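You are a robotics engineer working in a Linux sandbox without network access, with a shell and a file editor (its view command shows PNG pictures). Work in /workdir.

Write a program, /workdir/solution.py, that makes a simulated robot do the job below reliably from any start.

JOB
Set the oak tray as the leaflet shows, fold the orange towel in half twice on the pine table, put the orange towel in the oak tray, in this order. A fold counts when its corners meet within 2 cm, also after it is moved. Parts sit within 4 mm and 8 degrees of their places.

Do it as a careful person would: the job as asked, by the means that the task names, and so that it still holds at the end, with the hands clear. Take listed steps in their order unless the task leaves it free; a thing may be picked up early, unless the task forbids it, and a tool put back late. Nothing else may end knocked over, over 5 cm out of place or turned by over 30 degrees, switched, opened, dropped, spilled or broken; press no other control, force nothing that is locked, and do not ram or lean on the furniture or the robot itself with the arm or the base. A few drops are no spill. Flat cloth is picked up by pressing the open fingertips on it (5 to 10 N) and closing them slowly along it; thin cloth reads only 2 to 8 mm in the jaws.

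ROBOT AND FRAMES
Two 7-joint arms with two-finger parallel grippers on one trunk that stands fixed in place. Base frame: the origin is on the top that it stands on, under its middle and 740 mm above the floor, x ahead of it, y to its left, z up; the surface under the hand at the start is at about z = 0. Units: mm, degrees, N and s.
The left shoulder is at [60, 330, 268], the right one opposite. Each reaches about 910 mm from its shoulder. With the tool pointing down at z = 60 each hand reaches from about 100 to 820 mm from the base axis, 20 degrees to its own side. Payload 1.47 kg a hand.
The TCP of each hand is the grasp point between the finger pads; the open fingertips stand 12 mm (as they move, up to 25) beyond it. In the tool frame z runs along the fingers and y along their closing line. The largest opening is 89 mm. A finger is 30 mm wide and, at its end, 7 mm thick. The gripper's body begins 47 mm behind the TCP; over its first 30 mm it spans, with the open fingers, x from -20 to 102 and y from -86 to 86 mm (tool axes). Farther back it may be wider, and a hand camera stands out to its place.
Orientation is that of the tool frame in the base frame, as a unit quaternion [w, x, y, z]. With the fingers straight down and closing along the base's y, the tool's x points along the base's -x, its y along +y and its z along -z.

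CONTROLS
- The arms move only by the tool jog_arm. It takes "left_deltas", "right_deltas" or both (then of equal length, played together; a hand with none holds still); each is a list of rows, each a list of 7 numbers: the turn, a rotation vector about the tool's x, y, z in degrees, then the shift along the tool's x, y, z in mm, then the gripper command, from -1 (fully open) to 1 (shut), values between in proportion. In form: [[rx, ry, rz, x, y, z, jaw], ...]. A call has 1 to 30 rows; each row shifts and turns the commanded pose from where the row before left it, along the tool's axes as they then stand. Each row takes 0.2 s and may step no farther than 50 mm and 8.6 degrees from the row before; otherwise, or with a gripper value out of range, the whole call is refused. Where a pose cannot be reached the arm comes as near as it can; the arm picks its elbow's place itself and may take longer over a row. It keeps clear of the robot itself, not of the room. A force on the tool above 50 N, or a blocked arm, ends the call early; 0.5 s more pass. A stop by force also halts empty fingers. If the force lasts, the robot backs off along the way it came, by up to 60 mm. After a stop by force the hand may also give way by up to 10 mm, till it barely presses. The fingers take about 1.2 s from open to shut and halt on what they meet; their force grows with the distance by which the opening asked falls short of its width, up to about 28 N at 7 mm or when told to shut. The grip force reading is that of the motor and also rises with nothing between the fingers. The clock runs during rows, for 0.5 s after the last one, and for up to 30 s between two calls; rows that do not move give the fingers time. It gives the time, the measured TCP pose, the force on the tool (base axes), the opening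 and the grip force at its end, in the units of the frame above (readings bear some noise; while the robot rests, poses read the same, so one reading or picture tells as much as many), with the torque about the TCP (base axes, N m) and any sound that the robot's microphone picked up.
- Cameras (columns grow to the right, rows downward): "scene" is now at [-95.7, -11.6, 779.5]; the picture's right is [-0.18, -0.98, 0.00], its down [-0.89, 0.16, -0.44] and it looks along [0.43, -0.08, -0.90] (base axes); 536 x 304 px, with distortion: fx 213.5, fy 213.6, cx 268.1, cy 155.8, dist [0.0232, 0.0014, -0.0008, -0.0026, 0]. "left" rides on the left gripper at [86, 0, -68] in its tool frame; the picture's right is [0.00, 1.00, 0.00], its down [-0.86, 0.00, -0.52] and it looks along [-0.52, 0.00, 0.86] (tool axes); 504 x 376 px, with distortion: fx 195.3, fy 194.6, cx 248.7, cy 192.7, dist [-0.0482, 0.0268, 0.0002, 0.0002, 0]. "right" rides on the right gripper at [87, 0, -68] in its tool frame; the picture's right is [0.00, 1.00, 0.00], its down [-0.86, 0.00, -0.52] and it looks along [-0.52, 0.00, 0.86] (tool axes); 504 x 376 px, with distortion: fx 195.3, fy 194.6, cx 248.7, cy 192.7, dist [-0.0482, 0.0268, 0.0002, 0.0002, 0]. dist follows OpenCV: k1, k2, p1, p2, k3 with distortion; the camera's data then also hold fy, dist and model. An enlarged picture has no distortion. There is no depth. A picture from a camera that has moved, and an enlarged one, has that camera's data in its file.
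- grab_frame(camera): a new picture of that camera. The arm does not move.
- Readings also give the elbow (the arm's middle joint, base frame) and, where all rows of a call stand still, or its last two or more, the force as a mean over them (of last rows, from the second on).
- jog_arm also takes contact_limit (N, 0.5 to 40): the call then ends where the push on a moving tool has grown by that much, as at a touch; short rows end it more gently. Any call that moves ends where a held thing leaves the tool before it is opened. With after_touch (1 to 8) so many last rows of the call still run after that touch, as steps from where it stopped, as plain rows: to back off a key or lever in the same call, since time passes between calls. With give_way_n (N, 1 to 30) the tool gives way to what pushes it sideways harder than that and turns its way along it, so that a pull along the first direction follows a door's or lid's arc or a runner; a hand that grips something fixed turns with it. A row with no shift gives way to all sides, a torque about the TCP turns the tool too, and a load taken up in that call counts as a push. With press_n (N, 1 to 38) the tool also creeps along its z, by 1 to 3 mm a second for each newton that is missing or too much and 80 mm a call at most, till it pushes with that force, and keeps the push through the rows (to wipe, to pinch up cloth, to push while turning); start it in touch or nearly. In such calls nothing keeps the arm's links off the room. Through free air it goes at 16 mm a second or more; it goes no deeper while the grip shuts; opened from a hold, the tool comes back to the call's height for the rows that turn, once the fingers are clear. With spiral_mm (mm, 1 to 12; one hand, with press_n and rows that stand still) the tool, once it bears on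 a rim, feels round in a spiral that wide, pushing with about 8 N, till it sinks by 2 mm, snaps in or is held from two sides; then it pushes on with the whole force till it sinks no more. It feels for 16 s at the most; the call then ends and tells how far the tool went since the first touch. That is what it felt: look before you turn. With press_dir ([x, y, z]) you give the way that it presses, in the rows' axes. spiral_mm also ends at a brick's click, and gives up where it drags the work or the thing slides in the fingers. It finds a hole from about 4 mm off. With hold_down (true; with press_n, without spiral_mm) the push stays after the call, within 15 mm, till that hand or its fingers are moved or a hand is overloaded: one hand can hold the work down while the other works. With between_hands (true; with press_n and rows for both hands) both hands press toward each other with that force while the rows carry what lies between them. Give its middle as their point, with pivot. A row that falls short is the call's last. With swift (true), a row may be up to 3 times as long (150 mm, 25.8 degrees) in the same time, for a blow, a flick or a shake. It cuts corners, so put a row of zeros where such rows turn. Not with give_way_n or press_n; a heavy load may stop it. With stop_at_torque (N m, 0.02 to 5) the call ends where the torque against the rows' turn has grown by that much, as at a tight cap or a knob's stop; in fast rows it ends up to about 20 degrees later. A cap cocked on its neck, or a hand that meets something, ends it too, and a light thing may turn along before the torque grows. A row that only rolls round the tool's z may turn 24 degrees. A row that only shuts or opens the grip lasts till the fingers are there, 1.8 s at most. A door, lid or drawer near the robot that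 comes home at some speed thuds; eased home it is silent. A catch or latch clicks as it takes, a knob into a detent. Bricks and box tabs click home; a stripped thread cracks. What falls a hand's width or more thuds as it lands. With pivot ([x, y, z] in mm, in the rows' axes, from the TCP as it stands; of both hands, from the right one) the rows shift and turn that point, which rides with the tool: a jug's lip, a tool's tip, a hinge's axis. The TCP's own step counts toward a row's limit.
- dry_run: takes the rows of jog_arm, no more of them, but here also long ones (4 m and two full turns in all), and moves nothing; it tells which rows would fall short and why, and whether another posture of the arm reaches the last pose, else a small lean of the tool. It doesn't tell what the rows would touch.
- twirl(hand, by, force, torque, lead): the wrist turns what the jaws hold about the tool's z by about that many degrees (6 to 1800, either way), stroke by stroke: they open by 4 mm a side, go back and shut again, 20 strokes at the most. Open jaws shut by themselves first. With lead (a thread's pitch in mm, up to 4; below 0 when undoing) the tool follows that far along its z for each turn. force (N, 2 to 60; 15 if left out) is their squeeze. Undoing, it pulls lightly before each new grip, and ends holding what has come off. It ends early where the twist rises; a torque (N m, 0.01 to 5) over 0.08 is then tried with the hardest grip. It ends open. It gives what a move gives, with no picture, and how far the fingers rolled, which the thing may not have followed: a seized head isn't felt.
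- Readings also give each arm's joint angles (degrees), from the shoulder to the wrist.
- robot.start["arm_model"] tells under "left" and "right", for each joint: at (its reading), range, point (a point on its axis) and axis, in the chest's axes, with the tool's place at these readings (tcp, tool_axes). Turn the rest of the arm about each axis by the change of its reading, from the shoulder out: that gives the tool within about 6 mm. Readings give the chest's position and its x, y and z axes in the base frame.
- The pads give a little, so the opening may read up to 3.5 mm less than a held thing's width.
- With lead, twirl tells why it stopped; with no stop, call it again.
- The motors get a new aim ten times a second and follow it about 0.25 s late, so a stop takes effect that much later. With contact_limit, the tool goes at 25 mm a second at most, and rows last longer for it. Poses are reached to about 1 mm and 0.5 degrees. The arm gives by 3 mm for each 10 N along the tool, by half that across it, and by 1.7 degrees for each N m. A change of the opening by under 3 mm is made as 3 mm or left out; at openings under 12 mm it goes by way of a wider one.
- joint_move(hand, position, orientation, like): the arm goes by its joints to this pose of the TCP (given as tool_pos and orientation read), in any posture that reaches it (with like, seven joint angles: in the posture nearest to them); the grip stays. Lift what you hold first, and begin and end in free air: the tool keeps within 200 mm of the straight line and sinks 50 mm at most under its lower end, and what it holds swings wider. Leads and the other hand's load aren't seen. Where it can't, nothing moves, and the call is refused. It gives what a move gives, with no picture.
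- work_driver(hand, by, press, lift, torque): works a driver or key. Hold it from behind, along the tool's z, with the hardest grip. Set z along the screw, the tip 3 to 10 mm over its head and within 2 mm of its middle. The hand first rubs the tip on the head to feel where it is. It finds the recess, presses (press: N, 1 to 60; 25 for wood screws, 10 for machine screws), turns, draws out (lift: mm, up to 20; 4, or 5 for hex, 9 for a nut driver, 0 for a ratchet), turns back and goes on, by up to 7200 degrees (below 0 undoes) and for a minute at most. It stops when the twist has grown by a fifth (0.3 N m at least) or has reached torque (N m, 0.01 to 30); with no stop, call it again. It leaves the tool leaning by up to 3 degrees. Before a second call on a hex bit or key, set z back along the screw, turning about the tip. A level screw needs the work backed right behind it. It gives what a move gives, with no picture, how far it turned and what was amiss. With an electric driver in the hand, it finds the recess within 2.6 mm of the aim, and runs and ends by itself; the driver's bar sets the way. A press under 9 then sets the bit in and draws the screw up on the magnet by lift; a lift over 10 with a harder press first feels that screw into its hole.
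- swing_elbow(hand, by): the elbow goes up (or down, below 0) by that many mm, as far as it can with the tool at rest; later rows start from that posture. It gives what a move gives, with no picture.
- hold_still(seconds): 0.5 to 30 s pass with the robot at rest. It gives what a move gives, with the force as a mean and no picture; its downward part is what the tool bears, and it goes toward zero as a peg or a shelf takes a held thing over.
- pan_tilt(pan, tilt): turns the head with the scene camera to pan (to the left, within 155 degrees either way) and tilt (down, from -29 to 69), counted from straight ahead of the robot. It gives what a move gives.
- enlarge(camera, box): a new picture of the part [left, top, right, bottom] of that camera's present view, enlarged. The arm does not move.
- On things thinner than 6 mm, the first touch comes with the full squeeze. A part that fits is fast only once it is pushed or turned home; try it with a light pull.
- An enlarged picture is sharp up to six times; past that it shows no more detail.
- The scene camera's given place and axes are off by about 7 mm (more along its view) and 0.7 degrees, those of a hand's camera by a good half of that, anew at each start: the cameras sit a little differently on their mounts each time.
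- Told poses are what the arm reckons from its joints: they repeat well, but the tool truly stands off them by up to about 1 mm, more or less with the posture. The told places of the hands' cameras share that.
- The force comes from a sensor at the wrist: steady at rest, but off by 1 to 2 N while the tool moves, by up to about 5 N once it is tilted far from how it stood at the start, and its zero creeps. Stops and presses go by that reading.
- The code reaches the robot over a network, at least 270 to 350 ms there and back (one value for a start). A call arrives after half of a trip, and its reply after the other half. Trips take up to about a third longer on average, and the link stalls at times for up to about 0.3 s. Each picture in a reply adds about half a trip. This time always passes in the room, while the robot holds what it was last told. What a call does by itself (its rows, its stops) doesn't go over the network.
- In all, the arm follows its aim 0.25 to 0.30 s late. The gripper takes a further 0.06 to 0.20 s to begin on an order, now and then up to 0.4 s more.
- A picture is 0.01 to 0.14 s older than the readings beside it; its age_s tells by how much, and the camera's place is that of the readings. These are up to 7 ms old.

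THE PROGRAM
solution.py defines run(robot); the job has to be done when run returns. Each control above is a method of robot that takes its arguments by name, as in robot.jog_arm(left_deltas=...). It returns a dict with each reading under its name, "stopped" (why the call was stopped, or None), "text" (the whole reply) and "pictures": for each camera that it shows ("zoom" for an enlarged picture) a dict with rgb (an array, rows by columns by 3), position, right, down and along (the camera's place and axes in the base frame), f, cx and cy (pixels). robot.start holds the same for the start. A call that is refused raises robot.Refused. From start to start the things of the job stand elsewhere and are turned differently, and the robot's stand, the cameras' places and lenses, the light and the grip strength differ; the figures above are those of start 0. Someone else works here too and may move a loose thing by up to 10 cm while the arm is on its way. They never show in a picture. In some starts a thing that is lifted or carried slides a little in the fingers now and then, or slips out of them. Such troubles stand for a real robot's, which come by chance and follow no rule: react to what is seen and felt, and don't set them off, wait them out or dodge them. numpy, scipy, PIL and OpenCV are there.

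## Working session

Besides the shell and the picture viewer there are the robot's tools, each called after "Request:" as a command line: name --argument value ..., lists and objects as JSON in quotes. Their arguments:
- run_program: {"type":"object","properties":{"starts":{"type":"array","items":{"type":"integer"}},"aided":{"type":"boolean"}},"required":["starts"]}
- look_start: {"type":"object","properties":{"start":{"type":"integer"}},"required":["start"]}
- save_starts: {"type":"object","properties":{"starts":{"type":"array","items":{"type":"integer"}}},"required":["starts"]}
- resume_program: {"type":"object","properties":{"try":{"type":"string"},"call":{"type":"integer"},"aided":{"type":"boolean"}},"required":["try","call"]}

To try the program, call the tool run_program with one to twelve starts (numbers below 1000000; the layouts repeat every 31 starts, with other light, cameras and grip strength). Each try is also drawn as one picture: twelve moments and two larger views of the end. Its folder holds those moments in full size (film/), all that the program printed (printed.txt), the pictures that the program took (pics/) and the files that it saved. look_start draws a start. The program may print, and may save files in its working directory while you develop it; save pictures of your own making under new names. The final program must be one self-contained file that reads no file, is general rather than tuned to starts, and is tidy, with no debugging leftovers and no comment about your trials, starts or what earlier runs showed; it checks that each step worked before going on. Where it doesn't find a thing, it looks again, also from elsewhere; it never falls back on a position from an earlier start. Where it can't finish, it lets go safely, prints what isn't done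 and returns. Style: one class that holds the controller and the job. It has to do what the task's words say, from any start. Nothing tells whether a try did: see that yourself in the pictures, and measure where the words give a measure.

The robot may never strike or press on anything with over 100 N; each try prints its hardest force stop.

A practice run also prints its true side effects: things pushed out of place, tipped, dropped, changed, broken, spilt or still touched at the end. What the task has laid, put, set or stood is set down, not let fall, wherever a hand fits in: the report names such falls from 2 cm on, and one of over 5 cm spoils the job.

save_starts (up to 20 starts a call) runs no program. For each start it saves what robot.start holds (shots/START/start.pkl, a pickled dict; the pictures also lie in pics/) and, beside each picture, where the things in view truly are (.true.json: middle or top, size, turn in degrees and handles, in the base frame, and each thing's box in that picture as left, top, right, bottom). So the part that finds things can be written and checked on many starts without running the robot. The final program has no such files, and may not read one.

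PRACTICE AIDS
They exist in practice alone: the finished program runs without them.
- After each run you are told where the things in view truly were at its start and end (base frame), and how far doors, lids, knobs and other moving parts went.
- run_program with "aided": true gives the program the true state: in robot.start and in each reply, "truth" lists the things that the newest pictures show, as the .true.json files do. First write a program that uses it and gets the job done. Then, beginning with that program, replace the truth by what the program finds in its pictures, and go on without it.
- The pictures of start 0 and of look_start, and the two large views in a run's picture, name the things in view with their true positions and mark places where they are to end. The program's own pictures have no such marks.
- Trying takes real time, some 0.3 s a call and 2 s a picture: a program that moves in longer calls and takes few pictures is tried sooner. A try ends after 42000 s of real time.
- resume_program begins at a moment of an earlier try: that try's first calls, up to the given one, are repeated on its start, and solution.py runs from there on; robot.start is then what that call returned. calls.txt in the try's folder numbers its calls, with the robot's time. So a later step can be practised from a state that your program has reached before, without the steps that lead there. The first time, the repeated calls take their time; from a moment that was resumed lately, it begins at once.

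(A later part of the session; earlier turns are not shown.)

Request:
run_program --starts '[4991,4992,4993,4996,4999,5000,5002,5005,5006,5020]'

```text
start 4991: the program ran to its end; ended at 1112 s after 528 calls; force stops 0; side effects: none; picture: runs/103_start4991/film.png
truly, at the start (base frame, mm): oak tray middle [565.0, -260.0, 12.0], turned 83.0 degrees; teal miniature middle [370.0, -17.0, 44.0], turned 36.0 degrees; pink miniature middle [378.0, 64.0, 44.0], turned -166.0 degrees; yellow miniature middle [431.0, -71.0, 14.0], turned -89.0 degrees; stoneware crock middle [345.0, -130.0, 31.0], turned 90.0 degrees; wide cork middle [345.0, -200.0, 19.0], turned 90.0 degrees; china dish middle [345.0, -337.0, 20.0], turned 90.0 degrees; olive soap tablet middle [324.0, -261.0, 19.0], turned 90.0 degrees; orange towel middle [506.0, 153.0, 21.0], its own corners [[477.0, 216.0, 2.0], [418.0, 74.0, 13.0], [604.0, 133.0, 3.0], [480.0, 223.0, 53.0]], 30% lying open; pine table top [340.0, -110.0, 0.0], turned -90.0 degrees; oak tray top [561.0, -298.0, 6.0], turned 83.0 degrees; toiletries board middle [345.0, -150.0, 4.0], turned 90.0 degrees; oak tray leaflet middle [171.0, -23.0, 133.0], turned 92.0 degrees
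truly, at the end (base frame, mm): oak tray middle [565.0, -260.0, 12.0], turned 83.0 degrees; teal miniature middle [548.0, -167.0, 42.0], turned 30.0 degrees; pink miniature middle [510.0, -162.0, 42.0], turned -173.0 degrees; yellow miniature middle [470.0, -158.0, 42.0], turned 26.0 degrees; stoneware crock middle [597.0, -172.0, 29.0], turned 83.0 degrees; wide cork middle [598.0, -172.0, 56.0], turned 53.0 degrees; china dish middle [667.0, -181.0, 18.0], turned 83.0 degrees; olive soap tablet middle [668.0, -181.0, 31.0], turned 84.0 degrees; orange towel middle [555.0, -294.0, 18.0], its own corners [[443.0, -342.0, 18.0], [453.0, -345.0, 14.0], [456.0, -345.0, 9.0], [462.0, -347.0, 28.0]], 26% lying open; pine table top [340.0, -110.0, 0.0], turned -90.0 degrees; oak tray top [561.0, -297.0, 6.0], turned 83.0 degrees; yellow t-shirt middle [606.0, -542.0, 31.0], its own corners (two of the hem, then the upper outer ends) [[574.0, -553.0, 9.0], [600.0, -560.0, 1.0], [664.0, -628.0, 1.0], [579.0, -442.0, 2.0]], the middle of its top edge [649.0, -525.0, 2.0], 22% lying open; toiletries board middle [345.0, -150.0, 4.0], turned 90.0 degrees
Setback: stopped in row 2 (left hand): the held thing left the tool; the commanded pose is now the measured one
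Setback: stopped in row 18 (left hand): the held thing left the tool; the commanded pose is now the measured one
Setback: the hands do not hold opposite corners
The job is done.

start 4992: the program ran to its end; ended at 1518 s after 695 calls; force stops 1, the hardest at 50 N; side effects: none; picture: runs/103_start4992/film.png
truly, at the start (base frame, mm): oak tray middle [559.0, -214.0, 12.0], turned -173.0 degrees; teal miniature middle [345.0, 41.0, 44.0], turned 90.0 degrees; pink miniature middle [345.0, 97.0, 44.0], turned 90.0 degrees; yellow miniature middle [384.0, -15.0, 44.0], turned 66.0 degrees; stoneware crock middle [412.0, 70.0, 27.0], turned 48.0 degrees; wide cork middle [351.0, -110.0, 19.0], turned 14.0 degrees; china dish middle [325.0, -304.0, 20.0], turned 166.0 degrees; olive soap tablet middle [316.0, -204.0, 19.0], turned -160.0 degrees; orange towel middle [513.0, 199.0, 23.0], its own corners [[543.0, 273.0, 4.0], [405.0, 214.0, 11.0], [570.0, 122.0, 3.0], [539.0, 265.0, 58.0]], 26% lying open; pine table top [340.0, -60.0, 0.0], turned -90.0 degrees; oak tray top [597.0, -209.0, 6.0], turned -173.0 degrees; toiletries board middle [345.0, -100.0, 4.0], turned 90.0 degrees; oak tray leaflet middle [175.0, -18.0, 133.0], turned 89.0 degrees; yellow t-shirt middle [606.0, -492.0, 31.0], its own corners (two of the hem, then the upper outer ends) [[574.0, -503.0, 9.0], [600.0, -510.0, 1.0], [664.0, -578.0, 1.0], [579.0, -392.0, 2.0]], the middle of its top edge [649.0, -475.0, 2.0], 22% lying open
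truly, at the end (base frame, mm): oak tray middle [509.0, -192.0, 12.0], turned -165.0 degrees; teal miniature middle [429.0, -246.0, 42.0], turned 135.0 degrees; pink miniature middle [440.0, -282.0, 42.0], turned 135.0 degrees; yellow miniature middle [450.0, -319.0, 42.0], turned 82.0 degrees; stoneware crock middle [418.0, -198.0, 29.0], turned 33.0 degrees; wide cork middle [418.0, -197.0, 55.0], turned 59.0 degrees; china dish middle [398.0, -127.0, 18.0], turned -165.0 degrees; olive soap tablet middle [398.0, -128.0, 31.0], turned -165.0 degrees; orange towel middle [551.0, -183.0, 17.0], its own corners [[632.0, -257.0, 26.0], [631.0, -261.0, 9.0], [631.0, -266.0, 15.0], [636.0, -267.0, 20.0]], 27% lying open; pine table top [340.0, -60.0, 0.0], turned -90.0 degrees; oak tray top [546.0, -182.0, 6.0], turned -165.0 degrees; yellow t-shirt middle [606.0, -492.0, 31.0], its own corners (two of the hem, then the upper outer ends) [[574.0, -503.0, 9.0], [600.0, -510.0, 1.0], [664.0, -578.0, 1.0], [579.0, -392.0, 2.0]], the middle of its top edge [649.0, -475.0, 2.0], 22% lying open
Setback: the towel's next corner does not lie on top
Setback: the jaws did not get the towel
Setback: stopped in row 3 (left hand): the force on the tool passed its limit at 50 N (the readings are from after the stop); the commanded pose is now the measured one
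Setback: stopped in row 2 (right hand): the held thing left the tool; the commanded pose is now the measured one
Setback: the towel's next corner does not lie on top
Setback: the hands do not hold the ends of a long edge
Setback: the towel's next corner does not lie on top
The job is done.

start 4993: the program ran to its end; ended at 856 s after 436 calls; force stops 0; side effects: none; picture: runs/103_start4993/film.png
truly, at the start (base frame, mm): oak tray middle [577.0, -214.0, 12.0], turned 90.0 degrees; teal miniature middle [405.0, -7.0, 36.0], turned -28.0 degrees; pink miniature middle [334.0, 48.0, 44.0], turned -136.0 degrees; yellow miniature middle [345.0, -65.0, 44.0], turned 90.0 degrees; stoneware crock middle [345.0, -130.0, 31.0], turned 90.0 degrees; wide cork middle [345.0, -200.0, 19.0], turned 90.0 degrees; china dish middle [312.0, -352.0, 20.0], turned -139.0 degrees; olive soap tablet middle [329.0, -261.0, 19.0], turned 117.0 degrees; orange towel middle [642.0, 143.0, 20.0], its own corners [[635.0, 215.0, 3.0], [526.0, 124.0, 15.0], [714.0, 82.0, 3.0], [720.0, 192.0, 3.0]], 31% lying open; pine table top [340.0, -110.0, 0.0], turned -90.0 degrees; oak tray top [577.0, -252.0, 6.0], turned 90.0 degrees; toiletries board middle [345.0, -150.0, 4.0], turned 90.0 degrees; oak tray leaflet middle [172.0, -58.0, 133.0], turned 91.0 degrees
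truly, at the end (base frame, mm): oak tray middle [577.0, -213.0, 12.0], turned 90.0 degrees; teal miniature middle [549.0, -124.0, 42.0], turned -28.0 degrees; pink miniature middle [509.0, -123.0, 42.0], turned -136.0 degrees; yellow miniature middle [471.0, -123.0, 42.0], turned 90.0 degrees; stoneware crock middle [597.0, -123.0, 29.0], turned 90.0 degrees; wide cork middle [598.0, -123.0, 55.0], turned -33.0 degrees; china dish middle [670.0, -124.0, 18.0], turned -90.0 degrees; olive soap tablet middle [670.0, -124.0, 31.0], turned 90.0 degrees; orange towel middle [575.0, -249.0, 18.0], its own corners [[476.0, -308.0, 14.0], [471.0, -308.0, 20.0], [484.0, -301.0, 30.0], [479.0, -309.0, 9.0]], 26% lying open; pine table top [340.0, -110.0, 0.0], turned -90.0 degrees; oak tray top [577.0, -251.0, 6.0], turned 90.0 degrees; yellow t-shirt middle [606.0, -542.0, 31.0], its own corners (two of the hem, then the upper outer ends) [[574.0, -553.0, 9.0], [600.0, -560.0, 1.0], [664.0, -628.0, 1.0], [579.0, -442.0, 2.0]], the middle of its top edge [649.0, -525.0, 2.0], 22% lying open; toiletries board middle [345.0, -150.0, 4.0], turned 90.0 degrees
Setback: stopped in row 13 (right hand): the held thing left the tool; the commanded pose is now the measured one
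Setback: stopped in row 7 (right hand): the held thing left the tool; the commanded pose is now the measured one
The job is done.

start 4996: the program ran to its end; ended at 1008 s after 482 calls; force stops 0; side effects: none; picture: runs/103_start4996/film.png
truly, at the start (base frame, mm): oak tray middle [569.0, -144.0, 12.0], turned 89.0 degrees; teal miniature middle [431.0, 92.0, 14.0], turned -89.0 degrees; pink miniature middle [380.0, 156.0, 44.0], turned 86.0 degrees; yellow miniature middle [340.0, 47.0, 44.0], turned -149.0 degrees; stoneware crock middle [345.0, -30.0, 31.0], turned 90.0 degrees; wide cork middle [373.0, -104.0, 19.0], turned 78.0 degrees; china dish middle [344.0, -228.0, 20.0], turned 90.0 degrees; olive soap tablet middle [345.0, -164.0, 19.0], turned 90.0 degrees; orange towel middle [573.0, 240.0, 20.0], its own corners [[547.0, 307.0, 3.0], [467.0, 192.0, 15.0], [664.0, 198.0, 3.0], [645.0, 289.0, 10.0]], 30% lying open; pine table top [340.0, -10.0, 0.0], turned -90.0 degrees; oak tray top [568.0, -182.0, 6.0], turned 89.0 degrees; toiletries board middle [345.0, -50.0, 4.0], turned 90.0 degrees; oak tray leaflet middle [163.0, -8.0, 133.0], turned 89.0 degrees; yellow t-shirt middle [606.0, -442.0, 31.0], its own corners (two of the hem, then the upper outer ends) [[574.0, -453.0, 9.0], [600.0, -460.0, 1.0], [664.0, -528.0, 1.0], [579.0, -342.0, 2.0]], the middle of its top edge [649.0, -425.0, 2.0], 22% lying open
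truly, at the end (base frame, mm): oak tray middle [569.0, -144.0, 12.0], turned 89.0 degrees; teal miniature middle [543.0, -54.0, 42.0], turned -112.0 degrees; pink miniature middle [503.0, -53.0, 42.0], turned -124.0 degrees; yellow miniature middle [463.0, -51.0, 42.0], turned -150.0 degrees; stoneware crock middle [592.0, -53.0, 29.0], turned 89.0 degrees; wide cork middle [592.0, -53.0, 55.0], turned 74.0 degrees; china dish middle [663.0, -56.0, 18.0], turned 89.0 degrees; olive soap tablet middle [664.0, -56.0, 31.0], turned -91.0 degrees; orange towel middle [561.0, -184.0, 18.0], its own corners [[464.0, -238.0, 26.0], [465.0, -241.0, 9.0], [460.0, -240.0, 14.0], [459.0, -242.0, 20.0]], 26% lying open; pine table top [340.0, -10.0, 0.0], turned -90.0 degrees; oak tray top [568.0, -182.0, 6.0], turned 89.0 degrees; yellow t-shirt middle [606.0, -442.0, 31.0], its own corners (two of the hem, then the upper outer ends) [[574.0, -453.0, 9.0], [600.0, -460.0, 1.0], [664.0, -528.0, 1.0], [579.0, -342.0, 2.0]], the middle of its top edge [649.0, -425.0, 2.0], 22% lying open
Setback: the fingers met something on the way to the cork
Setback: the towel's next corner does not lie on top
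The job is done.

start 4999: the program ran to its end; ended at 1222 s after 620 calls; force stops 0; side effects: none; picture: runs/103_start4999/film.png
truly, at the start (base frame, mm): oak tray middle [574.0, -160.0, 12.0], turned 80.0 degrees; teal miniature middle [432.0, 53.0, 14.0], turned 89.0 degrees; pink miniature middle [335.0, 142.0, 44.0], turned -65.0 degrees; yellow miniature middle [385.0, 123.0, 44.0], turned -84.0 degrees; stoneware crock middle [354.0, -26.0, 31.0], turned -95.0 degrees; wide cork middle [345.0, -100.0, 19.0], turned 90.0 degrees; china dish middle [329.0, -266.0, 20.0], turned 87.0 degrees; olive soap tablet middle [379.0, -166.0, 19.0], turned 8.0 degrees; orange towel middle [581.0, 261.0, 18.0], its own corners [[583.0, 326.0, 2.0], [461.0, 247.0, 11.0], [644.0, 180.0, 3.0], [614.0, 335.0, 15.0]], 32% lying open; pine table top [340.0, -10.0, 0.0], turned -90.0 degrees; oak tray top [567.0, -198.0, 6.0], turned 80.0 degrees; toiletries board middle [345.0, -50.0, 4.0], turned 90.0 degrees; oak tray leaflet middle [173.0, 7.0, 133.0], turned 92.0 degrees
truly, at the end (base frame, mm): oak tray middle [574.0, -160.0, 12.0], turned 80.0 degrees; teal miniature middle [562.0, -66.0, 42.0], turned 79.0 degrees; pink miniature middle [523.0, -59.0, 42.0], turned -132.0 degrees; yellow miniature middle [484.0, -52.0, 42.0], turned -94.0 degrees; stoneware crock middle [608.0, -73.0, 29.0], turned -105.0 degrees; wide cork middle [609.0, -73.0, 55.0], turned 80.0 degrees; china dish middle [680.0, -86.0, 18.0], turned 80.0 degrees; olive soap tablet middle [402.0, -159.0, 17.0], turned -165.0 degrees; orange towel middle [581.0, 261.0, 18.0], its own corners [[583.0, 326.0, 2.0], [461.0, 247.0, 11.0], [644.0, 180.0, 3.0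], [614.0, 335.0, 15.0]], 32% lying open; pine table top [340.0, -10.0, 0.0], turned -90.0 degrees; oak tray top [567.0, -197.0, 6.0], turned 80.0 degrees; yellow t-shirt middle [606.0, -442.0, 31.0], its own corners (two of the hem, then the upper outer ends) [[574.0, -453.0, 9.0], [600.0, -460.0, 1.0], [664.0, -528.0, 1.0], [579.0, -342.0, 2.0]], the middle of its top edge [649.0, -425.0, 2.0], 22% lying open
Setback: stopped in row 7 (right hand): the held thing left the tool; the commanded pose is now the measured one
Setback: stopped in row 6 (right hand): the held thing left the tool; the commanded pose is now the measured one
Setback: there is no room to take the soap
Setback: there is no room to take the soap
Setback: there is no room to take the soap
Setback: there is no room to take the soap
Setback: there is no room to take the soap
Setback: there is no room to take the soap
Setback: there is no room to take the soap
Setback: there is no room to take the soap
Setback: there is no room to take the soap
Setback: there is no room to take the soap
Setback: there is no room to take the soap
Setback: there is no room to take the soap
Setback: there is no room to take the soap
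Setback: the soap is not in its place
Setback: there is no room to take the soap
Setback: there is no room to take the soap
Setback: there is no room to take the soap
Setback: there is no room to take the soap
Setback: there is no room to take the soap
Setback: there is no room to take the soap
Setback: there is no room to take the soap
Setback: there is no room to take the soap
Setback: there is no room to take the soap
Setback: there is no room to take the soap
Setback: there is no room to take the soap
Setback: there is no room to take the soap
Setback: there is no room to take the soap
Setback: there is no room to take the soap
Setback: the soap is not in its place
Setback: there is no room to take the soap
Setback: there is no room to take the soap
Setback: there is no room to take the soap
Setback: there is no room to take the soap
Setback: there is no room to take the soap
Setback: there is no room to take the soap
Setback: there is no room to take the soap
Setback: there is no room to take the soap
Setback: there is no room to take the soap
Setback: there is no room to take the soap
Setback: there is no room to take the soap
Setback: there is no room to take the soap
Setback: there is no room to take the soap
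Setback: there is no room to take the soap
Setback: the soap is not in its place
Not done: setting the soap, folding the towel, putting the towel in the tray

start 5000: the program ran to its end; ended at 906 s after 430 calls; force stops 0; side effects: none; picture: runs/103_start5000/film.png
truly, at the start (base frame, mm): oak tray middle [572.0, -242.0, 12.0], turned 175.0 degrees; teal miniature middle [415.0, -22.0, 36.0], turned -101.0 degrees; pink miniature middle [424.0, 47.0, 14.0], turned 90.0 degrees; yellow miniature middle [345.0, -65.0, 44.0], turned 90.0 degrees; stoneware crock middle [368.0, -125.0, 31.0], turned -74.0 degrees; wide cork middle [345.0, -200.0, 19.0], turned 90.0 degrees; china dish middle [340.0, -356.0, 20.0], turned 39.0 degrees; olive soap tablet middle [345.0, -264.0, 19.0], turned 90.0 degrees; orange towel middle [613.0, 88.0, 20.0], its own corners [[613.0, 159.0, 3.0], [501.0, 68.0, 14.0], [685.0, 27.0, 3.0], [683.0, 134.0, 27.0]], 30% lying open; pine table top [340.0, -110.0, 0.0], turned -90.0 degrees; oak tray top [610.0, -245.0, 6.0], turned 175.0 degrees; toiletries board middle [345.0, -150.0, 4.0], turned 90.0 degrees; oak tray leaflet middle [175.0, -29.0, 133.0], turned 91.0 degrees
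truly, at the end (base frame, mm): oak tray middle [572.0, -242.0, 12.0], turned 175.0 degrees; teal miniature middle [481.0, -262.0, 42.0], turned -47.0 degrees; pink miniature middle [477.0, -301.0, 42.0], turned 102.0 degrees; yellow miniature middle [474.0, -339.0, 42.0], turned 85.0 degrees; stoneware crock middle [485.0, -214.0, 29.0], turned -49.0 degrees; wide cork middle [486.0, -214.0, 55.0], turned 115.0 degrees; china dish middle [491.0, -142.0, 18.0], turned -6.0 degrees; olive soap tablet middle [492.0, -142.0, 31.0], turned 174.0 degrees; orange towel middle [609.0, -244.0, 17.0], its own corners [[659.0, -348.0, 14.0], [650.0, -357.0, 18.0], [651.0, -343.0, 30.0], [658.0, -344.0, 9.0]], 26% lying open; pine table top [340.0, -110.0, 0.0], turned -90.0 degrees; oak tray top [610.0, -245.0, 6.0], turned 175.0 degrees; yellow t-shirt middle [606.0, -542.0, 31.0], its own corners (two of the hem, then the upper outer ends) [[574.0, -553.0, 9.0], [600.0, -560.0, 1.0], [664.0, -628.0, 1.0], [579.0, -442.0, 2.0]], the middle of its top edge [649.0, -525.0, 2.0], 22% lying open; toiletries board middle [344.0, -150.0, 4.0], turned 90.0 degrees
Setback: stopped in row 4 (right hand): the held thing left the tool; the commanded pose is now the measured one
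The job is done.

start 5002: the program ran to its end; ended at 1553 s after 720 calls; force stops 0; side effects: none; picture: runs/103_start5002/film.png
truly, at the start (base frame, mm): oak tray middle [563.0, -187.0, 12.0], turned 91.0 degrees; teal miniature middle [337.0, -70.0, 44.0], turned 97.0 degrees; pink miniature middle [345.0, 97.0, 44.0], turned 90.0 degrees; yellow miniature middle [417.0, 2.0, 36.0], turned 177.0 degrees; stoneware crock middle [411.0, 72.0, 27.0], turned -19.0 degrees; wide cork middle [345.0, -150.0, 19.0], turned 90.0 degrees; china dish middle [345.0, -287.0, 20.0], turned 90.0 degrees; olive soap tablet middle [345.0, -214.0, 19.0], turned 90.0 degrees; orange towel middle [585.0, 240.0, 19.0], its own corners [[558.0, 307.0, 3.0], [478.0, 189.0, 15.0], [685.0, 191.0, 3.0], [642.0, 313.0, 3.0]], 32% lying open; pine table top [340.0, -60.0, 0.0], turned -90.0 degrees; oak tray top [564.0, -225.0, 6.0], turned 91.0 degrees; toiletries board middle [345.0, -100.0, 4.0], turned 90.0 degrees; oak tray leaflet middle [175.0, -21.0, 133.0], turned 90.0 degrees
truly, at the end (base frame, mm): oak tray middle [562.0, -184.0, 12.0], turned 92.0 degrees; teal miniature middle [531.0, -95.0, 42.0], turned 95.0 degrees; pink miniature middle [492.0, -97.0, 42.0], turned 91.0 degrees; yellow miniature middle [453.0, -98.0, 42.0], turned 178.0 degrees; stoneware crock middle [579.0, -93.0, 29.0], turned 13.0 degrees; wide cork middle [579.0, -92.0, 55.0], turned 92.0 degrees; china dish middle [652.0, -92.0, 18.0], turned 91.0 degrees; olive soap tablet middle [652.0, -93.0, 31.0], turned 92.0 degrees; orange towel middle [557.0, -218.0, 17.0], its own corners [[463.0, -279.0, 15.0], [453.0, -283.0, 20.0], [470.0, -279.0, 29.0],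 [464.0, -279.0, 9.0]], 27% lying open; pine table top [340.0, -60.0, 0.0], turned -90.0 degrees; oak tray top [563.0, -222.0, 6.0], turned 92.0 degrees; yellow t-shirt middle [606.0, -492.0, 31.0], its own corners (two of the hem, then the upper outer ends) [[574.0, -503.0, 9.0], [600.0, -510.0, 1.0], [664.0, -578.0, 1.0], [579.0, -392.0, 2.0]], the middle of its top edge [649.0, -475.0, 2.0], 22% lying open
Setback: stopped in row 5 (right hand): the held thing left the tool; the commanded pose is now the measured one
Setback: the towel's next corner does not lie on top
Setback: stopped in row 2 (right hand): the held thing left the tool; the commanded pose is now the measured one
Setback: the towel's next corner does not lie on top
Setback: the hands do not hold the ends of a long edge
Setback: stopped in row 2 (right hand): the held thing left the tool; the commanded pose is now the measured one
Setback: the towel's next corner does not lie on top
The job is done.

start 5005: the program ran to its end; ended at 844 s after 415 calls; force stops 0; side effects: none; picture: runs/103_start5005/film.png
truly, at the start (base frame, mm): oak tray middle [565.0, -174.0, 12.0], turned 97.0 degrees; teal miniature middle [344.0, 95.0, 44.0], turned 88.0 degrees; pink miniature middle [384.0, 145.0, 44.0], turned -170.0 degrees; yellow miniature middle [408.0, 40.0, 36.0], turned 106.0 degrees; stoneware crock middle [367.0, -21.0, 31.0], turned -178.0 degrees; wide cork middle [337.0, -95.0, 19.0], turned 88.0 degrees; china dish middle [331.0, -232.0, 20.0], turned 88.0 degrees; olive soap tablet middle [334.0, -159.0, 19.0], turned 88.0 degrees; orange towel middle [618.0, 252.0, 19.0], its own corners [[587.0, 313.0, 3.0], [519.0, 187.0, 14.0], [710.0, 218.0, 3.0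], [653.0, 322.0, 3.0]], 31% lying open; pine table top [340.0, -10.0, 0.0], turned -90.0 degrees; oak tray top [569.0, -212.0, 6.0], turned 97.0 degrees; toiletries board middle [339.0, -45.0, 4.0], turned 88.0 degrees; oak tray leaflet middle [170.0, 20.0, 133.0], turned 90.0 degrees; yellow t-shirt middle [606.0, -442.0, 31.0], its own corners (two of the hem, then the upper outer ends) [[574.0, -453.0, 9.0], [600.0, -460.0, 1.0], [664.0, -528.0, 1.0], [579.0, -342.0, 2.0]], the middle of its top edge [649.0, -425.0, 2.0], 22% lying open
truly, at the end (base frame, mm): oak tray middle [565.0, -174.0, 12.0], turned 97.0 degrees; teal miniature middle [525.0, -88.0, 42.0], turned 93.0 degrees; pink miniature middle [488.0, -92.0, 42.0], turned 106.0 degrees; yellow miniature middle [450.0, -97.0, 42.0], turned 113.0 degrees; stoneware crock middle [576.0, -83.0, 29.0], turned -171.0 degrees; wide cork middle [576.0, -82.0, 55.0], turned 90.0 degrees; china dish middle [646.0, -74.0, 18.0], turned 97.0 degrees; olive soap tablet middle [647.0, -73.0, 31.0], turned 97.0 degrees; orange towel middle [565.0, -210.0, 18.0], its own corners [[479.0, -283.0, 14.0], [473.0, -288.0, 19.0], [488.0, -284.0, 30.0], [481.0, -282.0, 9.0]], 27% lying open; pine table top [340.0, -10.0, 0.0], turned -90.0 degrees; oak tray top [570.0, -212.0, 6.0], turned 97.0 degrees; yellow t-shirt middle [606.0, -442.0, 31.0], its own corners (two of the hem, then the upper outer ends) [[574.0, -453.0, 9.0], [600.0, -460.0, 1.0], [664.0, -528.0, 1.0], [579.0, -342.0, 2.0]], the middle of its top edge [649.0, -425.0, 2.0], 22% lying open
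Setback: the fingers met something on the way to the cork
The job is done.

start 5006: the program ran to its end; ended at 2409 s after 1100 calls; force stops 0; side effects: none; picture: runs/103_start5006/film.png
truly, at the start (base frame, mm): oak tray middle [569.0, -211.0, 12.0], turned 84.0 degrees; teal miniature middle [346.0, 27.0, 44.0], turned -23.0 degrees; pink miniature middle [364.0, 90.0, 44.0], turned -94.0 degrees; yellow miniature middle [321.0, -155.0, 44.0], turned 111.0 degrees; stoneware crock middle [345.0, -80.0, 31.0], turned 90.0 degrees; wide cork middle [379.0, -143.0, 19.0], turned 9.0 degrees; china dish middle [345.0, -287.0, 20.0], turned 90.0 degrees; olive soap tablet middle [345.0, -214.0, 19.0], turned 90.0 degrees; orange towel middle [506.0, 173.0, 26.0], its own corners [[510.0, 250.0, 4.0], [406.0, 155.0, 15.0], [593.0, 123.0, 3.0], [499.0, 231.0, 84.0]], 23% lying open; pine table top [340.0, -60.0, 0.0], turned -90.0 degrees; oak tray top [565.0, -249.0, 6.0], turned 84.0 degrees; yellow t-shirt middle [606.0, -491.0, 31.0], its own corners (two of the hem, then the upper outer ends) [[574.0, -503.0, 9.0], [600.0, -510.0, 1.0], [664.0, -578.0, 1.0], [579.0, -392.0, 2.0]], the middle of its top edge [650.0, -475.0, 2.0], 22% lying open; oak tray leaflet middle [166.0, 16.0, 133.0], turned 90.0 degrees; toiletries board middle [345.0, -100.0, 4.0], turned 90.0 degrees
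truly, at the end (base frame, mm): oak tray middle [569.0, -211.0, 12.0], turned 84.0 degrees; teal miniature middle [550.0, -119.0, 42.0], turned -33.0 degrees; pink miniature middle [512.0, -115.0, 42.0], turned -131.0 degrees; yellow miniature middle [471.0, -110.0, 42.0], turned 105.0 degrees; stoneware crock middle [598.0, -123.0, 29.0], turned 84.0 degrees; wide cork middle [598.0, -122.0, 55.0], turned 2.0 degrees; china dish middle [669.0, -131.0, 18.0], turned 84.0 degrees; olive soap tablet middle [668.0, -130.0, 31.0], turned 85.0 degrees; orange towel middle [563.0, -247.0, 18.0], its own corners [[453.0, -302.0, 18.0], [462.0, -298.0, 14.0], [465.0, -296.0, 9.0], [469.0, -305.0, 28.0]], 27% lying open; pine table top [340.0, -60.0, 0.0], turned -90.0 degrees; oak tray top [565.0, -249.0, 6.0], turned 84.0 degrees; yellow t-shirt middle [606.0, -491.0, 31.0], its own corners (two of the hem, then the upper outer ends) [[574.0, -503.0, 9.0], [600.0, -510.0, 1.0], [664.0, -578.0, 1.0], [579.0, -392.0, 2.0]], the middle of its top edge [650.0, -475.0, 2.0], 22% lying open
Setback: the towel's next corner does not lie on top
Setback: the hands do not hold opposite corners
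Setback: the hands do not hold opposite corners
Setback: stopped in row 9 (right hand): the held thing left the tool; the commanded pose is now the measured one
Setback: the towel's next corner does not lie on top
Setback: the corners lie too far apart with this side of the towel outward
Setback: the hands do not hold opposite corners
Setback: the hands do not hold opposite corners
Setback: the hands do not hold opposite corners
Setback: the towel's next corner does not lie on top
Setback: the towel's next corner does not lie on top
The job is done.

start 5020: the program ran to its end; ended at 864 s after 388 calls; force stops 0; side effects: none; picture: runs/103_start5020/film.png
truly, at the start (base frame, mm): oak tray middle [552.0, -166.0, 12.0], turned -2.0 degrees; teal miniature middle [412.0, 88.0, 36.0], turned 23.0 degrees; pink miniature middle [376.0, 142.0, 44.0], turned -88.0 degrees; yellow miniature middle [421.0, 14.0, 36.0], turned -95.0 degrees; stoneware crock middle [354.0, 2.0, 31.0], turned -166.0 degrees; wide cork middle [363.0, -106.0, 19.0], turned -21.0 degrees; china dish middle [342.0, -267.0, 20.0], turned -51.0 degrees; olive soap tablet middle [289.0, -165.0, 15.0], turned 0.0 degrees; orange towel middle [655.0, 301.0, 16.0], its own corners [[621.0, 361.0, 3.0], [557.0, 232.0, 15.0], [748.0, 266.0, -12.0], [697.0, 391.0, 3.0]], 33% lying open; pine table top [340.0, -10.0, 0.0], turned -90.0 degrees; oak tray top [514.0, -164.0, 6.0], turned -2.0 degrees; toiletries board middle [345.0, -50.0, 4.0], turned 90.0 degrees; oak tray leaflet middle [170.0, 20.0, 133.0], turned 90.0 degrees; yellow t-shirt middle [606.0, -442.0, 31.0], its own corners (two of the hem, then the upper outer ends) [[574.0, -453.0, 9.0], [600.0,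 -460.0, 1.0], [664.0, -528.0, 1.0], [579.0, -342.0, 2.0]], the middle of its top edge [649.0, -425.0, 2.0], 22% lying open
truly, at the end (base frame, mm): oak tray middle [553.0, -166.0, 12.0], turned -2.0 degrees; teal miniature middle [644.0, -140.0, 42.0], turned 82.0 degrees; pink miniature middle [645.0, -102.0, 42.0], turned -61.0 degrees; yellow miniature middle [645.0, -63.0, 42.0], turned -94.0 degrees; stoneware crock middle [643.0, -188.0, 29.0], turned -136.0 degrees; wide cork middle [643.0, -187.0, 54.0], turned 8.0 degrees; china dish middle [640.0, -262.0, 18.0], turned -2.0 degrees; olive soap tablet middle [640.0, -261.0, 31.0], turned -2.0 degrees; orange towel middle [513.0, -165.0, 18.0], its own corners [[567.0, -266.0, 14.0], [570.0, -270.0, 19.0], [563.0, -259.0, 28.0], [568.0, -261.0, 9.0]], 27% lying open; pine table top [340.0, -10.0, 0.0], turned -90.0 degrees; oak tray top [515.0, -164.0, 6.0], turned -2.0 degrees; yellow t-shirt middle [606.0, -442.0, 31.0], its own corners (two of the hem, then the upper outer ends) [[574.0, -453.0, 9.0], [600.0, -460.0, 1.0], [664.0, -528.0, 1.0], [579.0, -342.0, 2.0]], the middle of its top edge [649.0, -425.0, 2.0], 22% lying open
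The job is done.
```

```bash
cd /workdir; wc -l src/*.py; ls runs | tail -25
```

```text
  159 src/0_geometry.py
  336 src/1_vision.py
  116 src/2_cloth.py
   97 src/3_arm.py
  329 src/4_control.py
  247 src/5_tray.py
  430 src/6_towel.py
   32 src/7_job.py
    5 src/9_main.py
 1751 total
097_start640
098_start640
099_start640
100_start640
101_start640
102_start314
102_start626
102_start630
102_start632
102_start636
102_start637
102_start638
102_start640
102_start646
102_start648
103_start4991
103_start4992
103_start4993
103_start4996
103_start4999
103_start5000
103_start5002
103_start5005
103_start5006
103_start5020
```

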